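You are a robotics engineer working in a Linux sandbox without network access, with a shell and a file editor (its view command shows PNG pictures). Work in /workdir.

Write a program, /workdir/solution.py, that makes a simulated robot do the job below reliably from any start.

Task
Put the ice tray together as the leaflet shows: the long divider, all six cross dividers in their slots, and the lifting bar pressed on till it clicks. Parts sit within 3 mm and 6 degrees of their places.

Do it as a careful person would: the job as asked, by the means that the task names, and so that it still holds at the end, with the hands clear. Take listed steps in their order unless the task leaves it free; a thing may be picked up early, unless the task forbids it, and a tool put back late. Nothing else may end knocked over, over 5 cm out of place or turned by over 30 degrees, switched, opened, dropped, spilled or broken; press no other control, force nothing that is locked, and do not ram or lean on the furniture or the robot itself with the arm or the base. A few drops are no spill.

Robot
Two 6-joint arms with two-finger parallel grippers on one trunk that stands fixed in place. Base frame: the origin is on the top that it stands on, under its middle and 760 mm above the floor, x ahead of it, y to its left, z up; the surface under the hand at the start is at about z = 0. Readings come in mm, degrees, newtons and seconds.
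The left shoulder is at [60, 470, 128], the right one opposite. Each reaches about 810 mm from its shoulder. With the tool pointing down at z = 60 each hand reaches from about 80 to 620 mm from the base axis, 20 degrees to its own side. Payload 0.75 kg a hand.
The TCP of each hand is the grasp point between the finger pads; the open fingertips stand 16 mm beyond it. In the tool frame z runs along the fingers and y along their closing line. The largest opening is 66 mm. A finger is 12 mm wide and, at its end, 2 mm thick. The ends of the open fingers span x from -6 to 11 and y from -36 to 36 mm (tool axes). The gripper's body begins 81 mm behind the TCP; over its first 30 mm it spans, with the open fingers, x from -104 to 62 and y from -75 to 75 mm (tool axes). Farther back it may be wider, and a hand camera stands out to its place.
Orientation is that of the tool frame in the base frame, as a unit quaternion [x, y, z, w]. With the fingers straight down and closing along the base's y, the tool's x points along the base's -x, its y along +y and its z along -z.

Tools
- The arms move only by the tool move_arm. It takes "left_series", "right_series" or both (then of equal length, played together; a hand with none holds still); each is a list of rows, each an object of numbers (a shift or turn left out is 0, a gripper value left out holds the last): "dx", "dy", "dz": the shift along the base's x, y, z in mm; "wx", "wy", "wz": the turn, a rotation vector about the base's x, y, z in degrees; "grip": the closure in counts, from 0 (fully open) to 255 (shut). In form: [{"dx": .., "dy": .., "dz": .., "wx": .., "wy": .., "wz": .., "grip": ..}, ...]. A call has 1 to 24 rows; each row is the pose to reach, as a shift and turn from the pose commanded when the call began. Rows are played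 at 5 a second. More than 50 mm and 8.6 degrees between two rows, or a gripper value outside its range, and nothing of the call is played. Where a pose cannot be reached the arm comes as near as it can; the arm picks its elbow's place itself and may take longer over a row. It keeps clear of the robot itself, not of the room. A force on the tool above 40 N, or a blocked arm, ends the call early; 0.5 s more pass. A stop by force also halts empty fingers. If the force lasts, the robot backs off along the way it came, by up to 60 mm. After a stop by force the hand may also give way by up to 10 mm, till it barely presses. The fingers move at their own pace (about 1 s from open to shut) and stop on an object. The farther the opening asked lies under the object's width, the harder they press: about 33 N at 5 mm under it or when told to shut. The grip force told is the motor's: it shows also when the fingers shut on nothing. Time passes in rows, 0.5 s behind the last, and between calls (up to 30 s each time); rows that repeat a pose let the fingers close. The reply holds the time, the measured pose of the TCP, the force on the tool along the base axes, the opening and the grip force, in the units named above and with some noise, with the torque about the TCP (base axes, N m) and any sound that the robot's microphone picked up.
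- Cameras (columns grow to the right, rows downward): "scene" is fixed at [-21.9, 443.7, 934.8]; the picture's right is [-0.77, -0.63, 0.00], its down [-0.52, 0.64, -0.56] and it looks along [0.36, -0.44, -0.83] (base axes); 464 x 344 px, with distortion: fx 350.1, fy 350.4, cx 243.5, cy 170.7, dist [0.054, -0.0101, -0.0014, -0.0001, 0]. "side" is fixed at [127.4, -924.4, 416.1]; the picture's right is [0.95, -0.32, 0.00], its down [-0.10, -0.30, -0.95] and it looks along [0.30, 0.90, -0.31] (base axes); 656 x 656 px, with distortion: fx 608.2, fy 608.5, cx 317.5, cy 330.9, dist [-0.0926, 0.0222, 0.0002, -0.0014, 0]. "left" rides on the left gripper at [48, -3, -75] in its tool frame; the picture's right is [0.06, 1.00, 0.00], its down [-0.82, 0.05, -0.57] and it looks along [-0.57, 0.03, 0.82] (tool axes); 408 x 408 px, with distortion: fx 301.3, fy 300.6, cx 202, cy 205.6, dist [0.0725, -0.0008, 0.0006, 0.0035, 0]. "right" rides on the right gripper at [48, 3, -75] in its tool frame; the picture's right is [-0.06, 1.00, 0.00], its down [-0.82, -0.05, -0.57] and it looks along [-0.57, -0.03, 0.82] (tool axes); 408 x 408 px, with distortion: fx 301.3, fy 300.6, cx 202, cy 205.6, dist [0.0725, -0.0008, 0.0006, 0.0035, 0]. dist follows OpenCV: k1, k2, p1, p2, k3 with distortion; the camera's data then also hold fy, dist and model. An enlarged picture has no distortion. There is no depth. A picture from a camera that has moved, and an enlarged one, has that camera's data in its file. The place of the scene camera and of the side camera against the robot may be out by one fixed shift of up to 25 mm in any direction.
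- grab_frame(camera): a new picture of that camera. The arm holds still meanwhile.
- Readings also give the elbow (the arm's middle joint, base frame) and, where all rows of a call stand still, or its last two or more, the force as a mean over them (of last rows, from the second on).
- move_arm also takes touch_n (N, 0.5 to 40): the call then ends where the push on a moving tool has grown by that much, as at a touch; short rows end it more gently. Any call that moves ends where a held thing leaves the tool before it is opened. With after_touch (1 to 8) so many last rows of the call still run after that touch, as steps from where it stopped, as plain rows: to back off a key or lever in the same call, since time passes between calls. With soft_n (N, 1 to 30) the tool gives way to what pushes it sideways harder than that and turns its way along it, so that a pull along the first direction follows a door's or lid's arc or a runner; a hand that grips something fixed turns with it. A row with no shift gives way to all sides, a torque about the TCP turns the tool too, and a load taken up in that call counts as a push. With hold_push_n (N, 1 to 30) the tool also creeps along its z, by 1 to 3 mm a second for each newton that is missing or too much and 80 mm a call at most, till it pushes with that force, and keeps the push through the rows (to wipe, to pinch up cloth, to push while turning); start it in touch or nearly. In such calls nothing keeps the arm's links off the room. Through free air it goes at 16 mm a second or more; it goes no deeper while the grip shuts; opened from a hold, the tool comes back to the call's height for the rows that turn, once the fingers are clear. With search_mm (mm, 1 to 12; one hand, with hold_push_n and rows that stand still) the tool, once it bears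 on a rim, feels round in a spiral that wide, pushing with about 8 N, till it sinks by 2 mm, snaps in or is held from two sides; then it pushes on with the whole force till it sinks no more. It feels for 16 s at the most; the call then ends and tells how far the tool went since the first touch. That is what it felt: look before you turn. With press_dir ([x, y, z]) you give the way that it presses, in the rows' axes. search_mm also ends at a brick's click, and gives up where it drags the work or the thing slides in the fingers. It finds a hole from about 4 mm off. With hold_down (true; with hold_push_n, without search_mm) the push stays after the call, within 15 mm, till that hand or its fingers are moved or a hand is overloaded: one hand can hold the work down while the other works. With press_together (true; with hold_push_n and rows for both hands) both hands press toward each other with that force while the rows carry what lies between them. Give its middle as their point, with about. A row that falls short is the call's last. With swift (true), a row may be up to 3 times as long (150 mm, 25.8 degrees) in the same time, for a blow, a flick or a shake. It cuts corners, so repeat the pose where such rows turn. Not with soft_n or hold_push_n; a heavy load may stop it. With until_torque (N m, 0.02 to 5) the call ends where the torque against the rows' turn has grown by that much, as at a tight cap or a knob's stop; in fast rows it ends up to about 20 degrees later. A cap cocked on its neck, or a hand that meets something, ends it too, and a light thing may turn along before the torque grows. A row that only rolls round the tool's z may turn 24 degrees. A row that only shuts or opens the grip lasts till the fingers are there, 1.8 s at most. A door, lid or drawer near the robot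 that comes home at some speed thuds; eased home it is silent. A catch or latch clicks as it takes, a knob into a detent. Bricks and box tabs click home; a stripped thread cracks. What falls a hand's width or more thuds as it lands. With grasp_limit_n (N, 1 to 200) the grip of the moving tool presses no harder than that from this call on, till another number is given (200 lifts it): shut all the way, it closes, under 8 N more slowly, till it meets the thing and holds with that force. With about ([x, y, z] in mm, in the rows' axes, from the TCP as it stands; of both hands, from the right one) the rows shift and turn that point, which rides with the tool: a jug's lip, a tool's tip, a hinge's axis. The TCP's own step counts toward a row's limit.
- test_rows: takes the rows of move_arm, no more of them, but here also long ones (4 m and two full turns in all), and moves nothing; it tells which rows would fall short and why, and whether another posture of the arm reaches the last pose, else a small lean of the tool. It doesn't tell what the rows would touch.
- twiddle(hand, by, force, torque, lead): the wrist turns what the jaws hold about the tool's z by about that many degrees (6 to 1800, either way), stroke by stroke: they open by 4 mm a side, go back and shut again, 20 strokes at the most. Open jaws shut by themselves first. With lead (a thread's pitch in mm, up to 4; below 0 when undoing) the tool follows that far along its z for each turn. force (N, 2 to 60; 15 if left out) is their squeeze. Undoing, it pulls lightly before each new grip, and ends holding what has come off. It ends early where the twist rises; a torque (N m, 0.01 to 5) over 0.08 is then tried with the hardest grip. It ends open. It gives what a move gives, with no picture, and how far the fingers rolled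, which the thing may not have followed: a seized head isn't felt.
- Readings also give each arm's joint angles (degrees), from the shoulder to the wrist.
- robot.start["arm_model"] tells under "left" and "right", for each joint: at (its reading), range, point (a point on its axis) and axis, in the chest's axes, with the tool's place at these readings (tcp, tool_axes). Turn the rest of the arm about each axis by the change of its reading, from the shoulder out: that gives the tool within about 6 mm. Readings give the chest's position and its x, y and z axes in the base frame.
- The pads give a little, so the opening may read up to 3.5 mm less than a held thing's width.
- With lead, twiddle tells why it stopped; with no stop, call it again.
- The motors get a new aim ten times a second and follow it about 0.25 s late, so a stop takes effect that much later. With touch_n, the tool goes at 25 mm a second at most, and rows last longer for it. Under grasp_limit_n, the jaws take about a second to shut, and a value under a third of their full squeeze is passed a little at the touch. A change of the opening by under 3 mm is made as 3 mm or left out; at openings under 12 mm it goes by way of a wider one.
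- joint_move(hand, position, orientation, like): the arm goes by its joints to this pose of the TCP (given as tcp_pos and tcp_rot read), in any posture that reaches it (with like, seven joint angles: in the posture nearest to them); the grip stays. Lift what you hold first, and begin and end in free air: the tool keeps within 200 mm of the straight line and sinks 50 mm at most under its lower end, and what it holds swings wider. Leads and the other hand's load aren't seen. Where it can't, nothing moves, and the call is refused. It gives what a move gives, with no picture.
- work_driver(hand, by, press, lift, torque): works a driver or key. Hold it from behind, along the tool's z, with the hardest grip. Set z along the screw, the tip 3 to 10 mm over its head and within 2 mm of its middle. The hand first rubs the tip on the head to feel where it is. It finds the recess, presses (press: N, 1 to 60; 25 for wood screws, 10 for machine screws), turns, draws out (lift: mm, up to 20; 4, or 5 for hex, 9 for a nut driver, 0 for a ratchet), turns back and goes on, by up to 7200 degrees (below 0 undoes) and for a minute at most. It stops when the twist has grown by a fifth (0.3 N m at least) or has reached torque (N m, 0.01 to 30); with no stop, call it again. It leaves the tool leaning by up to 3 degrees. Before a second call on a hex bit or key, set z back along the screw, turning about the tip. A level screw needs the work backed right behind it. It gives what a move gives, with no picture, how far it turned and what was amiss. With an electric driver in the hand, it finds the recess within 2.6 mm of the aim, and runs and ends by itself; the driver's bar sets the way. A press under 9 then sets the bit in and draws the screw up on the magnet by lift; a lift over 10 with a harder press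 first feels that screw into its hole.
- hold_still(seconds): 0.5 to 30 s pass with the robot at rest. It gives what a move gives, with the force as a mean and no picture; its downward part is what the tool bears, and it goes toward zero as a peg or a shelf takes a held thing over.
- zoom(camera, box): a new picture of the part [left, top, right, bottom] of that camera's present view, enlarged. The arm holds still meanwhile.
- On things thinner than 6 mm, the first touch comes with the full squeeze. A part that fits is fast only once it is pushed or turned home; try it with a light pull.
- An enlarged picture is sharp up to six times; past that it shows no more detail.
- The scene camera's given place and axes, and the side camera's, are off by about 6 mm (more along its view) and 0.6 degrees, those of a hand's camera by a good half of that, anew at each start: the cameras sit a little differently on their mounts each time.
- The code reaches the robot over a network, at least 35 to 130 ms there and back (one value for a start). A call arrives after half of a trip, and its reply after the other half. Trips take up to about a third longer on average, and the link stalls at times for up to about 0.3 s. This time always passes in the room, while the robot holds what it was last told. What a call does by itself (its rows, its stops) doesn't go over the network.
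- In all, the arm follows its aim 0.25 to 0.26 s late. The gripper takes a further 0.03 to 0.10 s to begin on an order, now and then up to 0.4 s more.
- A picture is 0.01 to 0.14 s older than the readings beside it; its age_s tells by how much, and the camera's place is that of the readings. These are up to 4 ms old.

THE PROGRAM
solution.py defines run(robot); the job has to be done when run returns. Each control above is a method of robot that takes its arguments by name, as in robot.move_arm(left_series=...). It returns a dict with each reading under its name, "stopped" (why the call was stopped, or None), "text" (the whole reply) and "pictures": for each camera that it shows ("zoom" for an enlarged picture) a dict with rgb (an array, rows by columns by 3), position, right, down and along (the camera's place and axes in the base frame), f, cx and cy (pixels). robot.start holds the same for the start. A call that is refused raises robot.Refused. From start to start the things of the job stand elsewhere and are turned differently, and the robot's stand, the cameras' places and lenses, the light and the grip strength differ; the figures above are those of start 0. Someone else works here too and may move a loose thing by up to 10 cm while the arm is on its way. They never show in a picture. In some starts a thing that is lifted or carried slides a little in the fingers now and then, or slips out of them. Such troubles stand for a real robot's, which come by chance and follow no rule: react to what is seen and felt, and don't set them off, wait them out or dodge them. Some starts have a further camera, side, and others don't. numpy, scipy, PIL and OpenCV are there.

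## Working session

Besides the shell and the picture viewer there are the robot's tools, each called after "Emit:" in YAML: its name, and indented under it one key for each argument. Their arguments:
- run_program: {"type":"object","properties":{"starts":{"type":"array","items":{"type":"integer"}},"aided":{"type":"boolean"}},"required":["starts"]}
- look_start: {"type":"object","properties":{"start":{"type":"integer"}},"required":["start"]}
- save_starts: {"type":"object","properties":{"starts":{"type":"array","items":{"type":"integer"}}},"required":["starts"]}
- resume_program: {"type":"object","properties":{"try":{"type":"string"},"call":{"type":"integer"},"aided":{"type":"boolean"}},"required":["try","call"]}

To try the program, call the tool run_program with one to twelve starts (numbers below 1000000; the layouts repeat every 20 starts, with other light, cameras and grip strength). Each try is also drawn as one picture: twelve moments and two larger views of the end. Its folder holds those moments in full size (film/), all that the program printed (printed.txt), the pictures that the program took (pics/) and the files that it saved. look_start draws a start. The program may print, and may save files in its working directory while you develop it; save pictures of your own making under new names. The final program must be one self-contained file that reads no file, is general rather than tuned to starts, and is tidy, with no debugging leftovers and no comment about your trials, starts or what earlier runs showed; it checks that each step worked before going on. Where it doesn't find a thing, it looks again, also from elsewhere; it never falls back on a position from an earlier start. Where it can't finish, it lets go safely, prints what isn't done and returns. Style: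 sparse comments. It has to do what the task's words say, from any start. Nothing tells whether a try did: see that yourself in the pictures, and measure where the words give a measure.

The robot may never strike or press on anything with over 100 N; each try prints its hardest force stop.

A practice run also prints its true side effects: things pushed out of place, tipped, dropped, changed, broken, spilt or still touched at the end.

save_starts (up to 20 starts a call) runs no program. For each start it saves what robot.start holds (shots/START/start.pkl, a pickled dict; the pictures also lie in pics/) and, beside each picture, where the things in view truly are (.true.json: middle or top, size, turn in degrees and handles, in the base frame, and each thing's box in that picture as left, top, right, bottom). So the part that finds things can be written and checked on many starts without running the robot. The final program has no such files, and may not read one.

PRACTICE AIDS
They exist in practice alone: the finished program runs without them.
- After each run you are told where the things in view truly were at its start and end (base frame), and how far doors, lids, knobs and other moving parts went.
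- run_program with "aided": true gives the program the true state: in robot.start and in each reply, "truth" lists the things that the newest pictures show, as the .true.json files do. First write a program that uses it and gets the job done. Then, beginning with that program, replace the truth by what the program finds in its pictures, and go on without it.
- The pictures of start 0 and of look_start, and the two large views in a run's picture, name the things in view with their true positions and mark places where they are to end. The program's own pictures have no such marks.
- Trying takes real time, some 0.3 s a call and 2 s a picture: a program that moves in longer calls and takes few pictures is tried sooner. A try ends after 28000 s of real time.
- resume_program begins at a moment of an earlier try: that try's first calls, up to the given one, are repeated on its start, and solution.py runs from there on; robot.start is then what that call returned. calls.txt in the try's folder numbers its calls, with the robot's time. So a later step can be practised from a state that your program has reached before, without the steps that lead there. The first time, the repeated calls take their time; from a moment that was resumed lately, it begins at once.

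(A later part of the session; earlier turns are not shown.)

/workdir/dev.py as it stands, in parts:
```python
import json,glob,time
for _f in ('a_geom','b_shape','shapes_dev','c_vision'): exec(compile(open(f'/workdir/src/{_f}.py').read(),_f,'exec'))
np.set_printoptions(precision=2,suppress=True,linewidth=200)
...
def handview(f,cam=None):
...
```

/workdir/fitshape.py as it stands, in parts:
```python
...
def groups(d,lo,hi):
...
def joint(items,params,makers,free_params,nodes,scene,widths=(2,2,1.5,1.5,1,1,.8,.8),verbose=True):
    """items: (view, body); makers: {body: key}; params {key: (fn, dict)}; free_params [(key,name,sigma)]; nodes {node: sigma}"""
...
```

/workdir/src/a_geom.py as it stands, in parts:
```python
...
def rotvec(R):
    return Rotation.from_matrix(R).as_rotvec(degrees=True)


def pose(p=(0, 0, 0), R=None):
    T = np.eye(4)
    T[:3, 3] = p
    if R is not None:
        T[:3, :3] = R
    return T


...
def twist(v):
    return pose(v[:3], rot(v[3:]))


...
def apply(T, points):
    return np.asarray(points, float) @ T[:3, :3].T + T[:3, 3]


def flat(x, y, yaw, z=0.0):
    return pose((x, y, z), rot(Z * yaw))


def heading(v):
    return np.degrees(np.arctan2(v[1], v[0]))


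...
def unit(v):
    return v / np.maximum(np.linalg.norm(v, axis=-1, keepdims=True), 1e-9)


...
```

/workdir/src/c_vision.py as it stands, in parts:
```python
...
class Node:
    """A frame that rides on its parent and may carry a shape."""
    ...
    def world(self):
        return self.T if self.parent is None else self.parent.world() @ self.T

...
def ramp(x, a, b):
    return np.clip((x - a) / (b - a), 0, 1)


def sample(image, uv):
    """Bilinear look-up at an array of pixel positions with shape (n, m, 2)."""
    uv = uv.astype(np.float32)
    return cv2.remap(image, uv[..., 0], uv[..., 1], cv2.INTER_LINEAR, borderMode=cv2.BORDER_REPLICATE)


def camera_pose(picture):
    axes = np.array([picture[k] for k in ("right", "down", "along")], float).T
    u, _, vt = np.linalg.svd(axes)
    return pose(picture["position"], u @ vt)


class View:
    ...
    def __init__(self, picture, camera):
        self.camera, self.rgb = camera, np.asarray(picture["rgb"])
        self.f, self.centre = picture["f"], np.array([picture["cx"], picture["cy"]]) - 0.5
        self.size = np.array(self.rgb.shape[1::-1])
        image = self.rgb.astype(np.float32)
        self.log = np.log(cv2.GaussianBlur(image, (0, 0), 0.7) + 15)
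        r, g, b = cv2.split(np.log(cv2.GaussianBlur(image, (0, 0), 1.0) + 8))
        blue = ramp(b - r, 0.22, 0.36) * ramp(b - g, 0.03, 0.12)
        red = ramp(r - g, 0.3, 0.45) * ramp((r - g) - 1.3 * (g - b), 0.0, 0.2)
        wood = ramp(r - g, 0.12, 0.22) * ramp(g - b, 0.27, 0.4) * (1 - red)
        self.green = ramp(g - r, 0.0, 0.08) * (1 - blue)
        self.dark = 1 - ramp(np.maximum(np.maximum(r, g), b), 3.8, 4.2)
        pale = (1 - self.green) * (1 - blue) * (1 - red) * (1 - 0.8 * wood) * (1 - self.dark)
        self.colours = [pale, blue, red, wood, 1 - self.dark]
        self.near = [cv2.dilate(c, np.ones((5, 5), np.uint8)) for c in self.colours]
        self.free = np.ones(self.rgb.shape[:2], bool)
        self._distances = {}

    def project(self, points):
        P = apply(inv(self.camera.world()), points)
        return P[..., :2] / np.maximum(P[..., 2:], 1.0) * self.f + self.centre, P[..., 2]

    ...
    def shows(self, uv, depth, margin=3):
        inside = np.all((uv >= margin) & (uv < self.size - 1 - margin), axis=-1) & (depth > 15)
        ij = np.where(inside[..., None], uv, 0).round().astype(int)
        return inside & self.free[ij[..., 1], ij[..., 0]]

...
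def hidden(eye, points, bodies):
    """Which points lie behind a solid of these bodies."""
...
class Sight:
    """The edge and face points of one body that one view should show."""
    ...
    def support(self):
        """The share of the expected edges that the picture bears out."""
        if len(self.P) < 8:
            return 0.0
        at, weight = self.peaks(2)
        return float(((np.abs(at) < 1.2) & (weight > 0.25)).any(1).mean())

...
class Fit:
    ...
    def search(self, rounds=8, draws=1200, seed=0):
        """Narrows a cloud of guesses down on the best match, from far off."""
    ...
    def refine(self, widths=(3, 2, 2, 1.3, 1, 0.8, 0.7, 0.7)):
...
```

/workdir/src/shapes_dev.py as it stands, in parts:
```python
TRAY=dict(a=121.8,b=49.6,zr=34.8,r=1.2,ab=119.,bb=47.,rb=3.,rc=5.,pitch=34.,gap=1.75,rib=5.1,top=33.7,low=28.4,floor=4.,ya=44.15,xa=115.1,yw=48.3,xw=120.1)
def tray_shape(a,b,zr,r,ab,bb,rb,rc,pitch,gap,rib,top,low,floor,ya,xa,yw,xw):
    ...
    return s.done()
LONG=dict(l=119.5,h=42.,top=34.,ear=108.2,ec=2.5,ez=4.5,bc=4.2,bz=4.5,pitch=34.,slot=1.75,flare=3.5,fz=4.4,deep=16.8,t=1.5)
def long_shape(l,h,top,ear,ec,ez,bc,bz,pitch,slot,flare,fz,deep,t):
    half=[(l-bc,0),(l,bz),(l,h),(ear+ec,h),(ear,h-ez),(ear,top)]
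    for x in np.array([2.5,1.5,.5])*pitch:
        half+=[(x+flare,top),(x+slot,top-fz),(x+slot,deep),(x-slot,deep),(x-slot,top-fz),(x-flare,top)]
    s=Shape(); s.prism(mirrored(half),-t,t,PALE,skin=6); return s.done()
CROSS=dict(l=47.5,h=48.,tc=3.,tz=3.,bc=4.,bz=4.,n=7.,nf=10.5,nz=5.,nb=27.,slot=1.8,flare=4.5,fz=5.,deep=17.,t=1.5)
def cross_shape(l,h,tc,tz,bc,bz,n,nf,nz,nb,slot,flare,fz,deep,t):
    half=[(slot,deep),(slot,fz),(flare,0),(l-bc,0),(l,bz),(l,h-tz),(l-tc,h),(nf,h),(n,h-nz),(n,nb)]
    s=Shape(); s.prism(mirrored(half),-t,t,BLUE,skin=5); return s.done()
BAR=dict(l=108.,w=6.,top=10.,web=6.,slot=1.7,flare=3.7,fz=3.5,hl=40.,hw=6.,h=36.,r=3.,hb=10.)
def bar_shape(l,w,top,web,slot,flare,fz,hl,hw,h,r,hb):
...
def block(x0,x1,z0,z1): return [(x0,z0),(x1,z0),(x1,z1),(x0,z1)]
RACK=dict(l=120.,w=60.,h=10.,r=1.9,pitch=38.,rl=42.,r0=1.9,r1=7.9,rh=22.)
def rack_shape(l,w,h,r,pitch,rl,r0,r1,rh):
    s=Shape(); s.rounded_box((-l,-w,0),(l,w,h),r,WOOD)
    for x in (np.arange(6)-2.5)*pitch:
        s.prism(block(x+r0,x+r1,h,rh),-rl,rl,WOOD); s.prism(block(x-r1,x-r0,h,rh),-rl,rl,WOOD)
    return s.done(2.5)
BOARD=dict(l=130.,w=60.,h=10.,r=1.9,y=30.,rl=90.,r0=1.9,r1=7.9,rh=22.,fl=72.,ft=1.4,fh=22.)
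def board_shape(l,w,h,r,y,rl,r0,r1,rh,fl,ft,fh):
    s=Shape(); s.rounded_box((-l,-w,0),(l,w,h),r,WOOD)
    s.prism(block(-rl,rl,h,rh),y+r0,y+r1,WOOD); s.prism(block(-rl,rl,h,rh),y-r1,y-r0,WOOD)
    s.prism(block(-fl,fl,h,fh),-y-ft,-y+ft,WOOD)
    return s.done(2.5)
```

View /tmp/m.png

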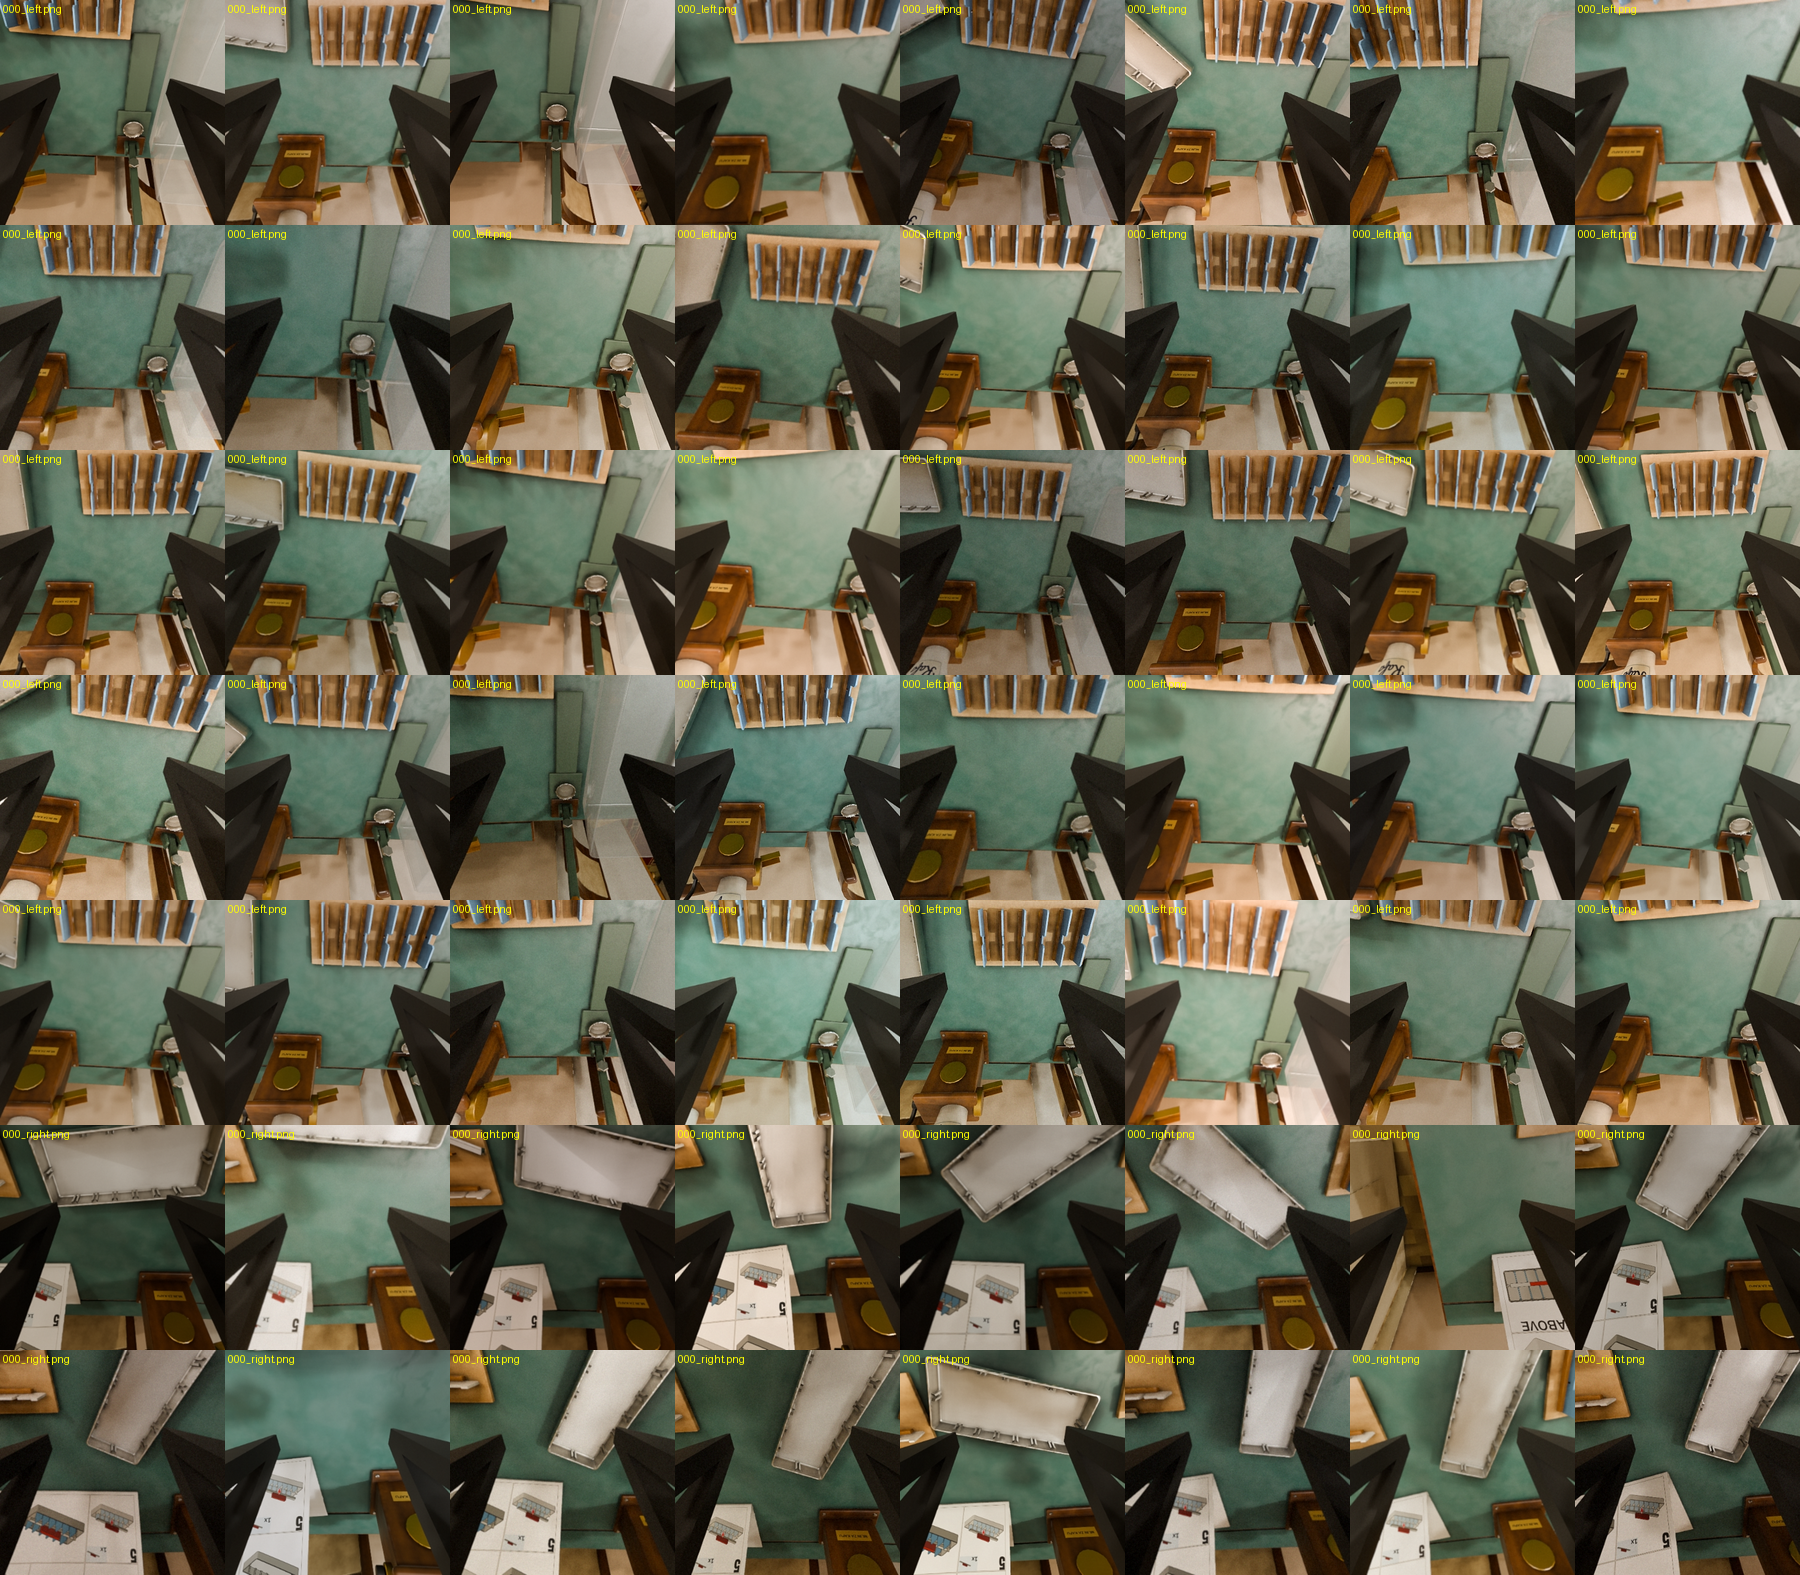

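```bash
cd /workdir; python - <<'EOF'
s=open('src/shapes_dev.py').read()
s=s.replace("ec=2.5,ez=4.5,bc=4.2,bz=4.5,pitch=34.,slot=1.75,flare=3.5,fz=4.4,deep=16.8","ec=2.5,ez=4.7,bc=5.,bz=5.,pitch=34.,slot=1.75,flare=3.5,fz=4.,deep=17.")
s=s.replace("CROSS=dict(l=47.5,h=48.,tc=3.,tz=3.,bc=4.,bz=4.,n=7.,nf=10.5,nz=5.,nb=27.,slot=1.8,flare=4.5,fz=5.,deep=17.,t=1.5)","CROSS=dict(l=47.3,h=47.7,tc=2.8,tz=3.2,bc=4.7,bz=4.8,n=7.5,nf=10.3,nz=5.,nb=26.7,slot=1.85,flare=4.,fz=4.5,deep=17.2,t=1.5)")
s=s.replace("top=10.,web=6.,slot=1.7,flare=3.7,fz=3.5,hl=40.,hw=6.,h=36.,r=3.,hb=10.","top=9.8,web=6.,slot=1.7,flare=3.7,fz=3.5,hl=40.,hw=5.5,h=36.,r=3.3,hb=10.")
s=s.replace("rl=42.,r0=1.9,r1=7.9,rh=22.","rl=44.6,r0=2.,r1=7.8,rh=21.2").replace("rl=90.,r0=1.9,r1=7.9,rh=22.,fl=72.,ft=1.4,fh=22.","rl=90.,r0=1.9,r1=7.8,rh=21.2,fl=72.,ft=1.4,fh=21.6")
open('src/shapes_dev.py','w').write(s)
EOF
cat shots/1/pics/000_left.true.json | head -c 900; echo
cat > col.py <<'EOF'
exec(open('dev.py').read())
rs,cs,ts=rack_shape(**RACK),cross_shape(**CROSS),tray_shape(**TRAY)
def chroma(v,P,bodies):
    uv,d=v.project(P); ok=v.shows(uv,d)&~hidden(v.camera.world()[:3,3],P,bodies)
    if ok.sum()<3: return np.full(3,np.nan)
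    L=np.log(sample(v.rgb.astype(np.float32),uv[ok][None])[0]+8); r,g,b=np.median(L,0)
    return np.array([np.exp(g)-8,r-g,b-g])
for i in range(40):
    tr={t['name']:t for t in (lambda j: j if isinstance(j,list) else j['things'])(json.load(open(f'shots/{i}/pics/000_left.true.json')))}
    v=handview(f'shots/{i}/pics/000_left.png')
    L=np.log(cv2.GaussianBlur(v.rgb.astype(np.float32),(0,0),2)+8)
    def m(x): r,g,b=np.median(x.reshape(-1,3),0); return np.array([np.exp(g)-8,r-g,b-g])
    G=L[:250][(L[:250,:,1]>L[:250,:,0]+.05)&(L[:250,:,1]>L[:250,:,2]-.03)]
    out=f'{i} table {m(G)} finger {m(L[250:300,5:25])}'
    if 'divider rack' in tr:
        t=tr['divider rack']; c=t.get('centre',t.get('middle'))
        rack=Node(flat(c[0],c[1],t['yaw']),None,rs); bodies=[rack]+[Node(flat(x,0,90,10),rack,cs) for x in (np.arange(6)-2.5)*38]
        F=Fit([(v,b) for b in bodies],{v.camera.parent:[7,7,7,3,3,3]},bodies).search(); F.refine()
        if Sight(v,rack,bodies).support()>.7:
            top=np.vstack([apply(b.world(),[(x,0,48) for x in (-35,-25,25,35)]) for b in bodies[1:]])
            face=np.vstack([apply(b.world(),[(x,y,30) for x in (-35,-25,25,35) for y in(-1.6,1.6)]) for b in (bodies[1],bodies[-1])])
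            wood=apply(rack.world(),[(x,y,10.2) for x in range(-100,101,20) for y in (-54,54)])
            out+=f' top {chroma(v,top,bodies)} face {chroma(v,face,bodies)} wood {chroma(v,wood,bodies)}'
    print(out)
EOF
python col.py
```

```text
{"time_s": 0.0, "things": [{"name": "ice tray", "centre": [270.0, -20.0, 18.0], "size": [246.0, 102.0, 36.0], "yaw": -97.0, "tilt": 0, "foot_top_z": [0.0, 36.0], "box": [-9, -6, 120, 96]}, {"name": "long divider", "centre": [338.0, -310.0, 31.0], "size": [239.0, 3.0, 42.0], "yaw": -90.0, "tilt": 0, "foot_top_z": [10.0, 52.0]}, {"name": "cross divider", "centre": [308.0, 355.0, 34.0], "size": [95.0, 3.0, 48.0], "yaw": 0.0, "tilt": 0, "foot_top_z": [10.0, 58.0], "box": [342, 6, 399, 122]}, {"name": "cross divider", "centre": [308.0, 317.0, 34.0], "size": [95.0, 3.0, 48.0], "yaw": 0.0, "tilt": 0, "foot_top_z": [10.0, 58.0], "box": [309, 8, 353, 122]}, {"name": "cross divider", "centre": [308.0, 279.0, 34.0], "size": [95.0, 3.0, 48.0], "yaw": 0.0, "tilt": 0, "foot_top_z": [10.0, 58.0], "box": [276, 9, 307, 122]}, {"name": "cross divider", "centre": [308.0, 241.0, 34.0], "size": [95.0, 3.0, 4
0 table [107.5   -0.2   -0.21] finger [32.23  0.16 -0.21]
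1 table [130.21  -0.19  -0.14] finger [30.04  0.15 -0.23] top [191.67  -0.04   0.03] face [92.61 -0.08  0.05] wood [164.39   0.17  -0.19]
2 table [100.86  -0.19  -0.21] finger [19.26  0.21 -0.29] top [nan nan nan] face [nan nan nan] wood [148.91   0.25  -0.34]
3 table [126.55  -0.17  -0.17] finger [21.96  0.16 -0.22]
4 table [94.18 -0.24 -0.14] finger [25.66  0.14 -0.15]
5 table [146.96  -0.16  -0.16] finger [25.59  0.16 -0.21] top [214.75  -0.02   0.  ] face [112.71  -0.04   0.04] wood [184.74   0.18  -0.21]
6 table [127.46  -0.2   -0.17] finger [24.13  0.17 -0.27] top [189.31  -0.08   0.05] face [73.3   0.1  -0.03] wood [156.08   0.24  -0.31]
7 table [156.24  -0.17  -0.11] finger [32.25  0.17 -0.27]
8 table [118.84  -0.24  -0.15] finger [42.96  0.13 -0.18]
9 table [110.9   -0.27  -0.14] finger [16.4   0.06 -0.18]
10 table [137.73  -0.16  -0.16] finger [35.73  0.16 -0.24]
11 table [113.78  -0.22  -0.19] finger [18.97  0.18 -0.27]
12 table [141.99  -0.19  -0.18] finger [27.96  0.15 -0.2 ]
13 table [121.71  -0.24  -0.14] finger [19.99  0.11 -0.22] top [183.21  -0.08   0.04] face [85.6  -0.14  0.08] wood [159.5    0.16  -0.22]
14 table [146.95  -0.26  -0.11] finger [45.01  0.03 -0.15]
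15 table [128.42  -0.19  -0.18] finger [29.56  0.15 -0.21]
16 table [124.75  -0.22  -0.18] finger [27.1   0.17 -0.23] top [193.12  -0.07   0.04] face [90.4  -0.12  0.06] wood [157.68   0.21  -0.29]
17 table [123.38  -0.25  -0.16] finger [25.08  0.1  -0.2 ]
18 table [121.12  -0.2   -0.2 ] finger [33.85  0.15 -0.19]
19 table [159.18  -0.13  -0.16] finger [38.34  0.19 -0.26]
20 table [93.06 -0.22 -0.17] finger [19.03  0.14 -0.22]
21 table [106.71  -0.22  -0.19] finger [28.88  0.15 -0.18] top [177.27  -0.07   0.03] face [78.51 -0.08  0.06] wood [136.13   0.25  -0.31]
22 table [127.23  -0.22  -0.22] finger [32.91  0.15 -0.25] top [198.49  -0.06   0.03] face [99.63 -0.09  0.03] wood [164.62   0.23  -0.33]
23 table [140.66  -0.19  -0.19] finger [34.83  0.17 -0.24] top [207.19  -0.03   0.01] face [108.86  -0.09   0.03] wood [177.48   0.21  -0.24]
24 table [147.37  -0.21  -0.16] finger [32.02  0.14 -0.21]
25 table [119.    -0.24  -0.16] finger [34.1   0.09 -0.18]
26 table [89.91 -0.24 -0.21] finger [10.27  0.15 -0.25] top [166.31  -0.15   0.06] face [nan nan nan] wood [130.25   0.24  -0.45]
27 table [131.09  -0.31  -0.1 ] finger [25.73  0.05 -0.11] top [211.66  -0.12   0.07] face [120.05  -0.23   0.14] wood [172.84   0.15  -0.24]
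28 table [120.66  -0.25  -0.17] finger [25.2   0.09 -0.2 ]
29 table [153.09  -0.16  -0.17] finger [28.42  0.18 -0.22]
30 table [139.11  -0.22  -0.11] finger [21.83  0.11 -0.12]
31 table [150.69  -0.21  -0.14] finger [42.96  0.08 -0.15]
32 table [127.37  -0.2   -0.17] finger [23.37  0.13 -0.21]
33 table [123.97  -0.23  -0.15] finger [33.11  0.11 -0.16] top [192.34  -0.09   0.06] face [80.62 -0.09  0.07] wood [158.96   0.16  -0.25]
34 table [124.44  -0.22  -0.17] finger [15.09  0.16 -0.23] top [193.5   -0.1    0.06] face [nan nan nan] wood [163.3    0.2   -0.28]
35 table [164.36  -0.24  -0.12] finger [38.63  0.04 -0.17]
36 table [133.6   -0.27  -0.15] finger [22.43  0.12 -0.25] top [205.98  -0.1    0.07] face [93.72 -0.14  0.09] wood [175.31   0.15  -0.24]
37 table [172.55  -0.13  -0.14] finger [45.52  0.19 -0.21]
38 table [129.29  -0.17  -0.16] finger [38.42  0.14 -0.22]
39 table [134.55  -0.21  -0.17] finger [21.84  0.16 -0.21]
```

```bash
cd /workdir; python - <<'EOF'
s=open('src/c_vision.py').read()
a=s.index("        blue = ramp(b - r"); b=s.index("        self.colours =")
s=s[:a]+'''        warm, cool = r - g, b - g
        blue = ramp(cool, -0.08, -0.01) * ramp(cool - warm, -0.04, 0.06)
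        red = ramp(warm, 0.3, 0.45) * ramp(warm + 1.3 * cool, 0.0, 0.2)
        wood = ramp(warm, 0.05, 0.14) * ramp(-cool, 0.1, 0.2) * (1 - red)
        self.green = ramp(-warm, 0.0, 0.08) * (1 - blue)
        self.dark = 1 - ramp(np.maximum(np.maximum(r, g), b), 3.7, 4.1)
        pale = (1 - self.green) * (1 - blue) * (1 - red) * (1 - 0.8 * ramp(warm - cool, 0.5, 0.7)) * (1 - self.dark)
'''+s[b:]
open('src/c_vision.py','w').write(s)
EOF
python - <<'EOF'
import pickle,numpy as np
np.set_printoptions(precision=4,suppress=True)
for i in (17,2):
    s=pickle.load(open(f'/workdir/shots/{i}/start.pkl','rb'))
    print(s.keys() if i==17 else '')
    print(s['arm_model']['right']); print(s['chest position'],s['chest axes'])
    from scipy.spatial.transform import Rotation as R
    for side in('left','right'):
        p=s['pictures'][side]; Rt=R.from_quat(s[side+'_tcp_rot']).as_matrix()
        print(side,Rt.T@(np.array(p['position'])-s[side+'_tcp_pos']),(Rt.T@np.array([p['right'],p['down'],p['along']]).T).T,p['f'],p['cx'],p['cy'])
EOF
```

```text
dict_keys(['stopped', 'text', 'clock', 'left_tcp_pos', 'left_tcp_rot', 'left_contact_force', 'left_moment', 'left_finger_gap', 'left_grip_force', 'left_joint angles', 'left_elbow', 'right_tcp_pos', 'right_tcp_rot', 'right_contact_force', 'right_moment', 'right_finger_gap', 'right_grip_force', 'right_joint angles', 'right_elbow', 'chest position', 'chest axes', 'pictures', 'arm_model'])
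{'at': [63.18, 35.08, 0.0, 40.35, 0.11, 105.39, 62.98], 'range': [[-175.0, 175.0], [-104.0, 70.0], [0.0, 0.0], [2.0, 178.0], [-175.0, 175.0], [-105.0, 126.0], [-175.0, 175.0]], 'point': [[60.0, -470.0, -48.0], [60.0, -470.0, 0.0], [60.0, -470.0, 0.0], [159.8, -272.6, 211.3], [247.1, -99.9, 261.6], [290.8, -13.5, 286.8], [289.9, -14.8, 182.0]], 'axis': [[0.0, 0.0, 1.0], [-0.8924, 0.4512, 0.0], [0.0, 0.0, 0.0], [-0.8924, 0.4512, 0.0], [0.4367, 0.8637, 0.2515], [-0.8926, 0.4508, 0.0019], [-0.0082, -0.0121, -0.9999]], 'slides': [False, False, False, False, False, False, False], 'tcp': [289.2, -15.9, 87.0], 'tool_axes': [[-1.0, -0.0032, 0.0074], [-0.0033, 0.9999, -0.012], [-0.0074, -0.0121, -0.9999]]}
[-0.1, 0.0, 127.9] [[1.0, -0.0002, 0.0], [0.0002, 1.0, 0.0], [0.0, 0.0, 1.0]]
left [ 48.4934  -2.2998 -74.527 ] [[ 0.0596  0.9982  0.0006]
 [-0.8169  0.0491 -0.5748]
 [-0.5738  0.0338  0.8184]] 301.3 202.0 205.6
right [ 48.0892   2.5897 -74.953 ] [[-0.0612  0.9981 -0.0002]
 [-0.8162 -0.0501 -0.5756]
 [-0.5745 -0.0351  0.8177]] 301.3 202.0 205.6

{'at': [62.21, 30.03, 0.0, 44.56, 0.02, 106.26, 62.11], 'range': [[-175.0, 175.0], [-104.0, 70.0], [0.0, 0.0], [2.0, 178.0], [-175.0, 175.0], [-105.0, 126.0], [-175.0, 175.0]], 'point': [[60.0, -470.0, -48.0], [60.0, -470.0, 0.0], [60.0, -470.0, 0.0], [154.0, -291.6, 230.0], [243.9, -121.0, 283.1], [288.9, -35.7, 309.7], [288.1, -37.1, 205.0]], 'axis': [[0.0, 0.0, 1.0], [-0.8847, 0.4662, 0.0], [0.0, 0.0, 0.0], [-0.8847, 0.4662, 0.0], [0.4495, 0.8529, 0.2657], [-0.8847, 0.4661, 0.0004], [-0.0072, -0.0129, -0.9999]], 'slides': [False, False, False, False, False, False, False], 'tcp': [287.5, -38.3, 110.0], 'tool_axes': [[-1.0, -0.0009, 0.0064], [-0.001, 0.9999, -0.0129], [-0.0064, -0.0129, -0.9999]]}
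[0.1, -0.1, 128.2] [[1.0, 0.0, 0.0], [0.0, 1.0, 0.0], [0.0, 0.0, 1.0]]
left [ 47.0993  -2.5003 -74.7362] [[ 0.0592  0.9982  0.0031]
 [-0.8171  0.0502 -0.5744]
 [-0.5735  0.0314  0.8187]] 301.3 202.0 205.6
right [ 48.5453   2.7934 -75.1484] [[-0.0613  0.9981  0.0036]
 [-0.817  -0.0481 -0.5747]
 [-0.5733 -0.0381  0.8184]] 301.3 202.0 205.6
```

```bash
cd /workdir; cat > src/d_chain.py <<'EOF'
# ---------------------------------------------------------------- kinematics

JOINTS = [0, 1, 3, 4, 5, 6]


class Chain:
    def __init__(self, model, chest):
        self.home = np.array(model["at"])[JOINTS]
        self.limits = np.array(model["range"])[JOINTS]
        self.points = np.array(model["point"])[JOINTS] + chest
        self.axes = unit(np.array(model["axis"])[JOINTS])
        u, _, vt = np.linalg.svd(np.array(model["tool_axes"]).T)
        self.tool = pose(np.array(model["tcp"]) + chest, u @ vt)

    def links(self, q):
        """The tool's pose, and a point and the axis of each joint."""
        R, p, points, axes = np.eye(3), np.zeros(3), [], []
        for point, axis, angle in zip(self.points, self.axes, q - self.home):
            points.append(R @ point + p)
            axes.append(R @ axis)
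            R = R @ rot(axis * angle)
            p = points[-1] - R @ point
        return pose(p, R) @ self.tool, np.array(points), np.array(axes)

    def forward(self, q):
        return self.links(q)[0]

    def jacobian(self, q):
        T, points, axes = self.links(q)
        return T, np.vstack([np.cross(axes, T[:3, 3] - points).T * RAD, axes.T])

    def solve(self, T, q, margin=0.0):
        """The joint angles near q that give this pose, or None."""
        q = np.array(q, float)
        for _ in range(40):
            now, J = self.jacobian(q)
            error = np.r_[T[:3, 3] - now[:3, 3], rotvec(T[:3, :3] @ now[:3, :3].T)]
            if np.abs(error).max() < 0.01:
                inside = (q >= self.limits[:, 0] + margin) & (q <= self.limits[:, 1] - margin)
                return q if inside.all() else None
            step = np.linalg.solve(J.T @ J + 1e-4 * np.eye(6), J.T @ error)
            q += step * min(1.0, 20 / np.abs(step).max())
        return None


EOF
sed -i "s/'c_vision')/'c_vision','d_chain')/" dev.py
cat > kin1.py <<'EOF'
exec(open('fitshape.py').read())
import pickle
from scipy.optimize import least_squares
ts,bs,ls,rs,cs=tray_shape(**TRAY),board_shape(**BOARD),long_shape(**LONG),rack_shape(**RACK),cross_shape(**CROSS)
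out={}
for st,Tt,Tb,Tr in ((17,flat(341,-11,87),flat(299,-311,-88),flat(308,260,-90)),(2,flat(309,-7,-106),flat(308,-310,-90),flat(308,260,-90))):
    S=pickle.load(open(f'shots/{st}/start.pkl','rb')); d=f'runs/008_start{st}/pics'
    board=Node(Tb,None,bs); rack=Node(Tr,None,rs)
    sets=[('right',0,7,[Node(Tt,None,ts)]),('right',7,11,[board,Node(pose((0,30,10)),board,ls)]),('left',13,19,[rack]+[Node(flat(x,0,90,10),rack,cs) for x in (np.arange(6)-2.5)*38])]
    for side,lo,hi,bodies in sets:
        ch=Chain(S['arm_model'][side],np.array([0,0,128.]))
        mount=inv(pose(S[side+'_tcp_pos'],Rotation.from_quat(S[side+'_tcp_rot']).as_matrix()))@camera_pose(S['pictures'][side])
        for vs in groups(d,lo,hi):
            tool=vs[0].camera.parent; T0=tool.T.copy(); C0=vs[0].camera.world(); best=(0,None)
            for seed in range(3):
                tool.T=T0.copy()
                Fit([(vs[0],b) for b in bodies],{tool:[8,8,8,3,3,3]},bodies).search(seed=seed).refine()
                Fit([(v,b) for v in vs for b in bodies],{tool:[3,3,3,1,1,1]},bodies).refine()
                sup=np.mean([Sight(vs[0],b,bodies).support() for b in bodies])
                if sup>best[0]: best=(sup,vs[0].camera.world())
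                if sup>.85: break
            q=ch.solve(C0@inv(mount),ch.home)
            E=best[1]@inv(mount); R=C0@inv(mount)
            print(st,side,lo,round(best[0],2),'q',q,'world d',E[:3,3]-R[:3,3],'tool rot',rotvec(R[:3,:3].T@E[:3,:3]),'dq',ch.solve(E,q)-q)
            if best[0]>.7: out.setdefault((st,side),[]).append((q,best[1],mount,lo))
pickle.dump(out,open('/tmp/kin1.pkl','wb'))
EOF
python kin1.py
```

```text
17 right 0 0.93 q [ 59.65  45.74  19.29   5.58 118.03  61.83] world d [ 0.35  4.03 -9.1 ] tool rot [-0.47  0.42 -4.11] dq [-0.04 -0.96  3.79  0.52 -3.   -4.18]
17 right 0 0.91 q [ 84.77  21.88  77.55 -29.37  80.7   88.84] world d [ 3.75  4.02 -8.98] tool rot [ 0.18  0.55 -3.71] dq [-0.61  1.35 -0.55  0.46 -0.77 -3.93]
17 right 0 0.92 q [ 79.08  -3.99 113.56 -28.38  47.46  53.71] world d [ 0.65  7.21 -7.09] tool rot [-0.02  0.42 -3.39] dq [-0.01  1.88 -0.89  0.04 -0.64 -3.08]
17 right 0 0.95 q [ 48.35  -0.13 104.18  23.87  56.77 -51.75] world d [-4.44  6.9  -5.29] tool rot [-0.04 -0.53 -3.41] dq [ 1.09  0.51  0.6   0.47 -1.73 -3.1 ]
17 right 0 0.93 q [  32.56   25.03   73.47   38.63   89.28 -100.63] world d [-6.82  3.64 -3.66] tool rot [ 0.41 -0.83 -3.83] dq [ 0.52 -0.81  2.37  1.   -1.75 -4.44]
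17 right 0 0.96 q [ 61.15  27.03  59.59   2.86  90.5  -29.  ] world d [-5.22  4.32 -9.01] tool rot [-0.6  -0.24 -3.75] dq [ 0.52  0.31  1.24  0.61 -1.48 -3.32]
17 right 0 0.93 q [104.11   6.78 116.3  -61.2   66.49 114.83] world d [ 5.17  4.8  -6.42] tool rot [ 0.63  0.43 -3.97] dq [-1.1   1.5  -0.88  0.05 -0.69 -4.14]
17 right 7 0.87 q [ 34.19 -17.5  107.16   3.75  94.69  34.19] world d [ 0.79  4.53 -7.9 ] tool rot [-0.83  0.3  -4.62] dq [ 0.06  0.5   1.1   0.86 -1.78 -4.62]
17 right 7 0.9 q [107.94 -36.27 143.08 -37.17  86.82 114.43] world d [ 3.29  0.5  -7.09] tool rot [ 0.16  0.12 -4.6 ] dq [-1.37  0.51  1.08 -0.23 -1.96 -4.68]
17 right 7 0.89 q [130.14 -56.05 152.82 -39.92  98.03 109.87] world d [ 2.49  2.14 -5.47] tool rot [ 0.26  0.3  -4.79] dq [-2.98  0.42  0.81 -0.19 -2.67 -6.23]
17 right 7 0.84 q [106.57 -77.74 153.94 -38.44  88.55  66.34] world d [ 3.24  5.53 -2.92] tool rot [-0.52  0.92 -4.51] dq [-27.84   1.6    0.08  11.19 -16.15 -26.82]
17 left 13 0.92 q [ 31.4    5.83  86.12  11.24 105.44  33.19] world d [1.23 5.5  7.1 ] tool rot [ 0.25  2.51 -2.7 ] dq [-1.53  0.88 -1.89  1.26  3.23  1.85]
17 left 13 0.86 q [ 63.31 -23.79 120.61 -12.68  77.64  65.32] world d [0.48 8.87 2.46] tool rot [-1.03  2.29 -3.6 ] dq [-2.48 -0.28 -0.59  1.94  2.23  0.62]
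17 left 13 0.89 q [ 75.86  -1.23 104.69 -22.11  87.64 118.28] world d [0.59 8.56 4.3 ] tool rot [-2.39  0.66 -3.34] dq [-1.39 -0.51 -0.42  1.47  2.14  1.7 ]
17 left 13 0.9 q [ 60.22  25.15  68.11 -13.67 108.23 147.72] world d [-0.16  3.79  6.35] tool rot [-2.27 -0.64 -2.78] dq [-0.91  0.46 -1.76  1.24  2.79  2.1 ]
17 left 13 0.92 q [ 38.33 -47.44 140.03   1.44  63.47  -2.17] world d [0.32 5.81 0.34] tool rot [ 1.42  1.92 -3.78] dq [-4.58  0.74 -0.83  3.42  2.33 -1.9 ]
17 left 13 0.88 q [  9.92 -18.4  121.92  19.99  75.01 -84.95] world d [2.4  0.93 4.92] tool rot [ 2.12 -0.9  -3.43] dq [-1.24  1.56 -2.07  1.1   2.91  2.18]
2 right 0 0.63 q [ 58.16  46.79  15.3    9.25 120.59  63.01] world d [  3.34 -12.42 -10.85] tool rot [3.41 1.24 0.67] dq [-0.74 -2.4   7.12 -1.03 -0.96 -1.21]
2 right 0 0.93 q [ 83.58  18.93  78.03 -25.9   81.99  86.35] world d [12.52 -8.52 -3.  ] tool rot [ 2.44 -0.18  0.47] dq [-1.51  0.39  0.1  -0.39  1.33 -0.63]
2 right 0 0.92 q [ 77.81  -5.83 110.93 -22.39  52.98  47.34] world d [12.72 -5.84 -5.6 ] tool rot [1.88 1.61 0.35] dq [-2.04  1.09 -0.61  0.52  1.28 -1.6 ]
2 right 0 0.92 q [ 48.63  -1.11 101.43  19.75  62.58 -48.21] world d [ 2.46 -1.81 -6.45] tool rot [-1.69  1.79  0.18] dq [-0.59  1.71 -1.25  0.    2.21 -0.5 ]
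2 right 0 0.89 q [ 32.98  22.92  72.76  35.18  91.3  -98.48] world d [-1.08 -2.02 -2.95] tool rot [-2.41 -0.15  0.26] dq [-0.04  1.43 -1.56 -0.2   2.54  0.29]
2 right 0 0.86 q [ 61.57  27.47  56.41   1.4   96.46 -28.21] world d [ 5.69 -6.01 -4.61] tool rot [-0.95  2.31  0.49] dq [-0.81  1.49 -1.54 -0.28  2.55 -0.36]
2 right 0 0.94 q [104.08   3.06 115.53 -56.51  67.26 109.99] world d [18.5  -4.33  1.96] tool rot [ 2.27 -1.18  0.41] dq [-2.3  -0.02  0.29 -1.11  0.69 -0.39]
2 right 7 0.88 q [ 26.8   -9.93  97.34   4.72 100.59  27.47] world d [ 1.44 -4.56 -3.81] tool rot [1.32 1.95 0.1 ] dq [-0.67  1.33 -0.42 -0.41  1.48 -0.71]
2 right 7 0.92 q [ 90.4  -42.01 142.42 -36.18  81.34  95.72] world d [14.44 -8.94 -2.24] tool rot [ 2.27 -0.62  0.16] dq [-5.28  0.03  0.69 -0.83 -1.36 -3.54]
2 right 7 0.88 q [120.75 -78.54 152.14 -41.63 101.9   79.33] world d [11.58 -9.41 -1.14] tool rot [ 2.52 -0.28  0.58] dq [-85.3   -0.44   0.36  36.05 -35.89 -72.78]
2 right 7 0.64 q [-37.   -58.08 147.17  38.85  88.15 -87.56] world d [ 16.42 -15.13   1.92] tool rot [ 5.77 -0.08  4.11] dq [-0.11  0.61 -0.37 -0.34 -5.87  3.91]
2 left 13 0.96 q [ 31.32   6.24  86.02  10.86 105.26  32.86] world d [ 4.44  4.4  -5.74] tool rot [-2.71 -1.68 -2.31] dq [ 0.72  0.42  0.24 -3.1  -0.63  2.08]
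2 left 13 0.94 q [ 63.27 -23.4  120.91 -13.07  77.32  65.63] world d [7.81 0.87 0.77] tool rot [-0.89 -2.36 -0.68] dq [ 0.27  0.43 -0.06 -2.63 -0.41  1.62]
2 left 13 0.95 q [ 75.79  -0.09 103.84 -22.01  88.06 118.4 ] world d [3.3  0.58 2.24] tool rot [ 1.73 -1.81 -1.19] dq [ 0.72 -0.46  0.66 -2.28 -0.52  2.01]
2 left 13 0.97 q [ 59.86  25.75  67.47 -13.15 108.45 147.53] world d [-3.04  0.64  0.43] tool rot [ 2.65 -0.6  -2.29] dq [ 1.34 -1.09  1.89 -2.15 -1.29  3.03]
2 left 13 0.96 q [ 39.05 -47.77 140.34   0.55  62.87  -1.17] world d [8.97 0.78 0.4 ] tool rot [-2.68 -0.25 -0.03] dq [ 1.42  1.36 -0.52 -3.7  -1.04  3.06]
2 left 13 0.96 q [ 10.14 -18.44 122.43  20.46  74.   -85.21] world d [ 3.46 -2.24 -3.79] tool rot [-1.21  3.36 -0.7 ] dq [ 3.    0.41 -0.33 -3.75 -1.78  4.62]
```

```bash
cd /workdir; sed -n 1,45p runs/008_start17/calls.txt | cut -c1-220; cat > kin2.py <<'EOF'
exec(open('dev.py').read())
import pickle
from scipy.optimize import least_squares
out=pickle.load(open('/tmp/kin1.pkl','rb'))
for (st,side),L in out.items():
    S=pickle.load(open(f'shots/{st}/start.pkl','rb')); ch=Chain(S['arm_model'][side],np.array([0,0,128.]))
    def res(x,full=False):
        r=[]
        for q,C,mount,lo in L:
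            T,pts,ax=ch.links(q)
            g=np.array([np.cross(T[:3,3]-p,-Z)@a for p,a in zip(pts,ax)])/400   # gravity lever
            dq=x[:6]+np.r_[0,x[12:15][0]*g[1],x[13]*g[2],x[14]*g[3],x[14]*g[4],0]
            M=ch.forward(q+dq)@mount@twist(x[6:12])@inv(mount); E=C@inv(mount)
            k=15+3*(lo==7); W=flat(*x[k:k+3]); o=pose((300,0 if lo==0 else -300 if lo==7 else 260,0)); E=o@W@inv(o)@E
            r.append(np.r_[E[:3,3]-M[:3,3],rotvec(E[:3,:3]@M[:3,:3].T)])
        r=np.array(r)
        if full: return r
        return np.r_[(r/[1,1,1,.25,.25,.25]).ravel(),x/np.r_[[1,1,1,2,2,2],[2.5]*3,[.4]*3,[1,1,1],[.3,.3,.3]*2]]
    s=least_squares(res,np.zeros(21)); print(st,side,s.x[:6],s.x[6:12],s.x[12:15],s.x[15:]); print(res(s.x,True))
EOF
python kin2.py
```

```text
1 1.8 s move_arm
2 2.8 s move_arm
3 3.0 s zoom
4 3.1 s zoom
5 3.2 s zoom
6 5.2 s move_arm
7 5.4 s zoom
8 5.5 s zoom
9 5.6 s zoom
10 7.9 s move_arm
11 8.0 s zoom
12 8.1 s zoom
13 8.2 s zoom
14 10.7 s move_arm
15 10.8 s zoom
16 10.9 s zoom
17 11.0 s zoom
18 13.3 s move_arm
19 13.4 s zoom
20 13.5 s zoom
21 13.6 s zoom
22 16.1 s move_arm
23 16.2 s zoom
24 16.3 s zoom
25 16.5 s zoom
26 19.7 s move_arm
27 19.9 s zoom
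28 20.0 s zoom
29 20.1 s zoom
30 21.9 s move_arm
31 23.8 s move_arm
32 23.9 s zoom
33 24.0 s zoom
34 24.1 s zoom
35 26.4 s move_arm
36 26.5 s zoom
37 26.6 s zoom
38 26.7 s zoom
39 27.9 s move_arm
40 28.1 s zoom
41 28.2 s zoom
42 28.3 s zoom
43 29.8 s move_arm
44 29.9 s zoom
45 30.0 s zoom
17 right [-0.08  0.41  0.22  0.72 -0.09 -4.04] [ 2.35 -2.37  6.62 -0.12  0.19 -0.12] [-0.09 -0.38 -0.15] [ 0.05  0.01  0.41  0.04  0.1  -0.32]
[[ 0.22  0.01  0.06  0.16 -0.1   0.01]
 [ 0.36  0.29 -0.7   0.1  -0.05 -0.08]
 [-0.11  0.15 -0.47 -0.08 -0.   -0.1 ]
 [-0.82 -0.2   0.01 -0.02 -0.2  -0.04]
 [-0.23 -0.32  0.71  0.08 -0.18  0.01]
 [-0.93  0.11 -0.57 -0.16 -0.14 -0.02]
 [ 0.93 -0.21 -0.51  0.02 -0.08  0.05]
 [-0.23 -0.39  0.03  0.29 -0.13  0.06]
 [-0.82 -0.67 -1.    0.07 -0.3   0.03]
 [-1.06 -0.4  -0.17 -0.05 -0.13 -0.05]
 [ 1.63  0.38  1.98 -0.13  0.39 -0.02]]
17 left [-1.36  0.73 -1.47  1.36  2.14  2.27] [ 2.2   2.14 -1.3   0.26 -0.06 -0.21] [-0.38  0.93 -0.56] [-0.32  0.12  0.54  0.    0.    0.  ]
[[-0.01 -0.8   0.61  0.33  0.1  -0.1 ]
 [ 0.68  0.86 -0.15 -0.19  0.12  0.03]
 [ 0.79  0.53  0.56 -0.08  0.19  0.02]
 [ 0.92 -2.1   1.02  0.13  0.17  0.  ]
 [ 0.92  0.58 -1.1  -0.38 -0.04 -0.08]
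 [ 0.21 -0.39 -0.65  0.1   0.21 -0.07]]
2 right [-0.85  0.68 -1.01 -0.28  2.51  0.13] [-0.39 -1.12  6.94  0.02  0.1   0.09] [-0.25  0.48 -0.2 ] [-0.15 -0.16 -0.54 -0.41 -0.09 -0.73]
[[-0.71  1.19  0.48 -0.14 -0.   -0.04]
 [-0.28 -0.62  0.26 -0.06  0.22 -0.04]
 [-0.12 -0.07  0.02 -0.07  0.04  0.12]
 [ 1.07  1.02 -0.42 -0.05  0.13  0.08]
 [ 0.74  0.56  1.46 -0.21  0.01  0.01]
 [ 0.92 -0.3  -0.15  0.01  0.02 -0.04]
 [ 1.22  2.84  0.92 -0.1  -0.02  0.23]
 [ 3.73  0.49 -2.21  0.03 -0.03  0.11]
 [-0.43 -2.32 -1.32  0.32 -0.29 -0.24]]
2 left [ 1.47  0.11  0.29 -2.84 -0.79  2.35] [2.61 3.03 3.54 0.34 0.56 0.21] [-0.06 -0.15  0.01] [ 0.04  0.06 -0.3   0.    0.    0.  ]
[[ 0.    0.34  0.17 -0.14 -0.04  0.18]
 [-0.24 -0.25 -0.42  0.08  0.05  0.01]
 [ 0.08  0.16 -0.17  0.12  0.07  0.01]
 [-0.46  0.05 -0.02  0.09 -0.08 -0.01]
 [-0.02 -0.38 -0.11  0.08 -0.09 -0.05]
 [ 0.15 -0.65  0.63  0.31 -0.14  0.1 ]]
```

```bash
cd /workdir; cat > /tmp/c.py <<'EOF'
exec(open('dev.py').read())
fs=sorted(glob.glob('runs/008_start17/pics/*_zoom.png'))[::3]
tg=[(341,-11,18)]*7+[(299,-311,26)]*6+[(308,260,26)]*6
P=[(0,0,300),(0,35,270),(40,40,280),(90,35,280),(130,45,300),(90,10,260),(20,60,300)]+[(0,0,300),(0,45,260),(30,50,280),(80,45,300),(-40,50,280),(-90,30,260)]+[(0,0,280),(0,35,280),(40,45,280),(90,45,280),(-40,45,280),(-90,40,260)]
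for f,T,(az,el,d) in zip(fs,tg,P):
    p=json.load(open(f[:-4]+'.json')); t=np.radians(el); dd=np.array([np.sin(t)*np.cos(az*RAD),np.sin(t)*np.sin(az*RAD),-np.cos(t)])
    print(az,el,np.array(T)-d*dd,np.array(p['position']),np.array(p['along']),np.degrees(np.arccos(-p['along'][2])).round(1),heading(p['along']).round(1))
EOF
python /tmp/c.py; head -30 runs/008_start17/printed.txt
```

```text
0 0 [341. -11. 318.] [266.4 -12.2 302.1] [ 0.49 -0.04 -0.87] 29.4 -4.2
0 35 [186.13 -11.   239.17] [120.5 -10.5 202.5] [ 0.9  -0.04 -0.44] 64.2 -2.8
40 40 [ 203.13 -126.69  232.49] [ 141.5 -135.7  200.1] [ 0.73  0.57 -0.37] 68.3 37.8
90 35 [ 341.   -171.6   247.36] [ 286.9 -190.3  222.9] [ 0.02  0.9  -0.44] 64.0 88.9
130 45 [ 477.36 -173.5   230.13] [ 431.3 -184.7  203.3] [-0.6   0.75 -0.27] 74.3 128.6
90 10 [341.   -56.15 274.05] [290.9 -81.3 258.1] [ 0.02  0.63 -0.78] 39.0 88.4
20 60 [ 96.86 -99.86 168.  ] [  42.8 -106.3  142.9] [ 0.95  0.32 -0.02] 89.1 18.7
0 0 [ 299. -311.  326.] [ 220.2 -316.3  314.4] [ 0.49 -0.02 -0.87] 29.4 -2.8
0 45 [ 115.15 -311.    209.85] [  52.5 -315.1  191.1] [ 0.96 -0.02 -0.27] 74.1 -1.3
30 50 [ 113.24 -418.25  205.98] [  51.7 -387.2  185.1] [ 0.93  0.3  -0.21] 77.6 17.9
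80 45 [ 262.16 -519.91  238.13] [  92.9 -431.5  195.7] [ 0.81  0.54 -0.24] 76.2 33.6
-40 50 [ 134.69 -173.13  205.98] [ 68.8 -74.5 160.7] [ 0.09 -0.98 -0.17] 80.4 -84.9
-90 30 [ 299.   -181.    251.17] [ 68.9 -74.3 160.9] [ 0.09 -0.98 -0.17] 80.4 -84.9
0 0 [308. 260. 306.] [303.  263.8 310.1] [ 0.25  0.03 -0.97] 14.6 7.8
0 35 [147.4  260.   255.36] [146.4 262.1 257.7] [ 0.75  0.04 -0.66] 48.8 3.0
40 45 [156.33 132.73 223.99] [151.9 138.7 225.3] [ 0.65  0.57 -0.51] 59.6 41.5
90 45 [308.    62.01 223.99] [302.5  62.4 223.3] [-0.02  0.87 -0.49] 60.4 91.2
-40 45 [156.33 387.27 223.99] [156.  389.2 227. ] [ 0.67 -0.53 -0.51] 59.0 -38.3
-90 40 [308.   427.12 225.17] [304.8 430.5 227.1] [ 0.02 -0.81 -0.58] 54.5 -88.4
tray right 3
tray right 3
tray right 3
tray right 3
tray right 3
tray right 3
tray right 3
board right 3
board right 3
board right 3
board right 3
board right 3
board right 3
rack left 3
rack left 3
rack left 3
rack left 3
rack left 3
rack left 3
```

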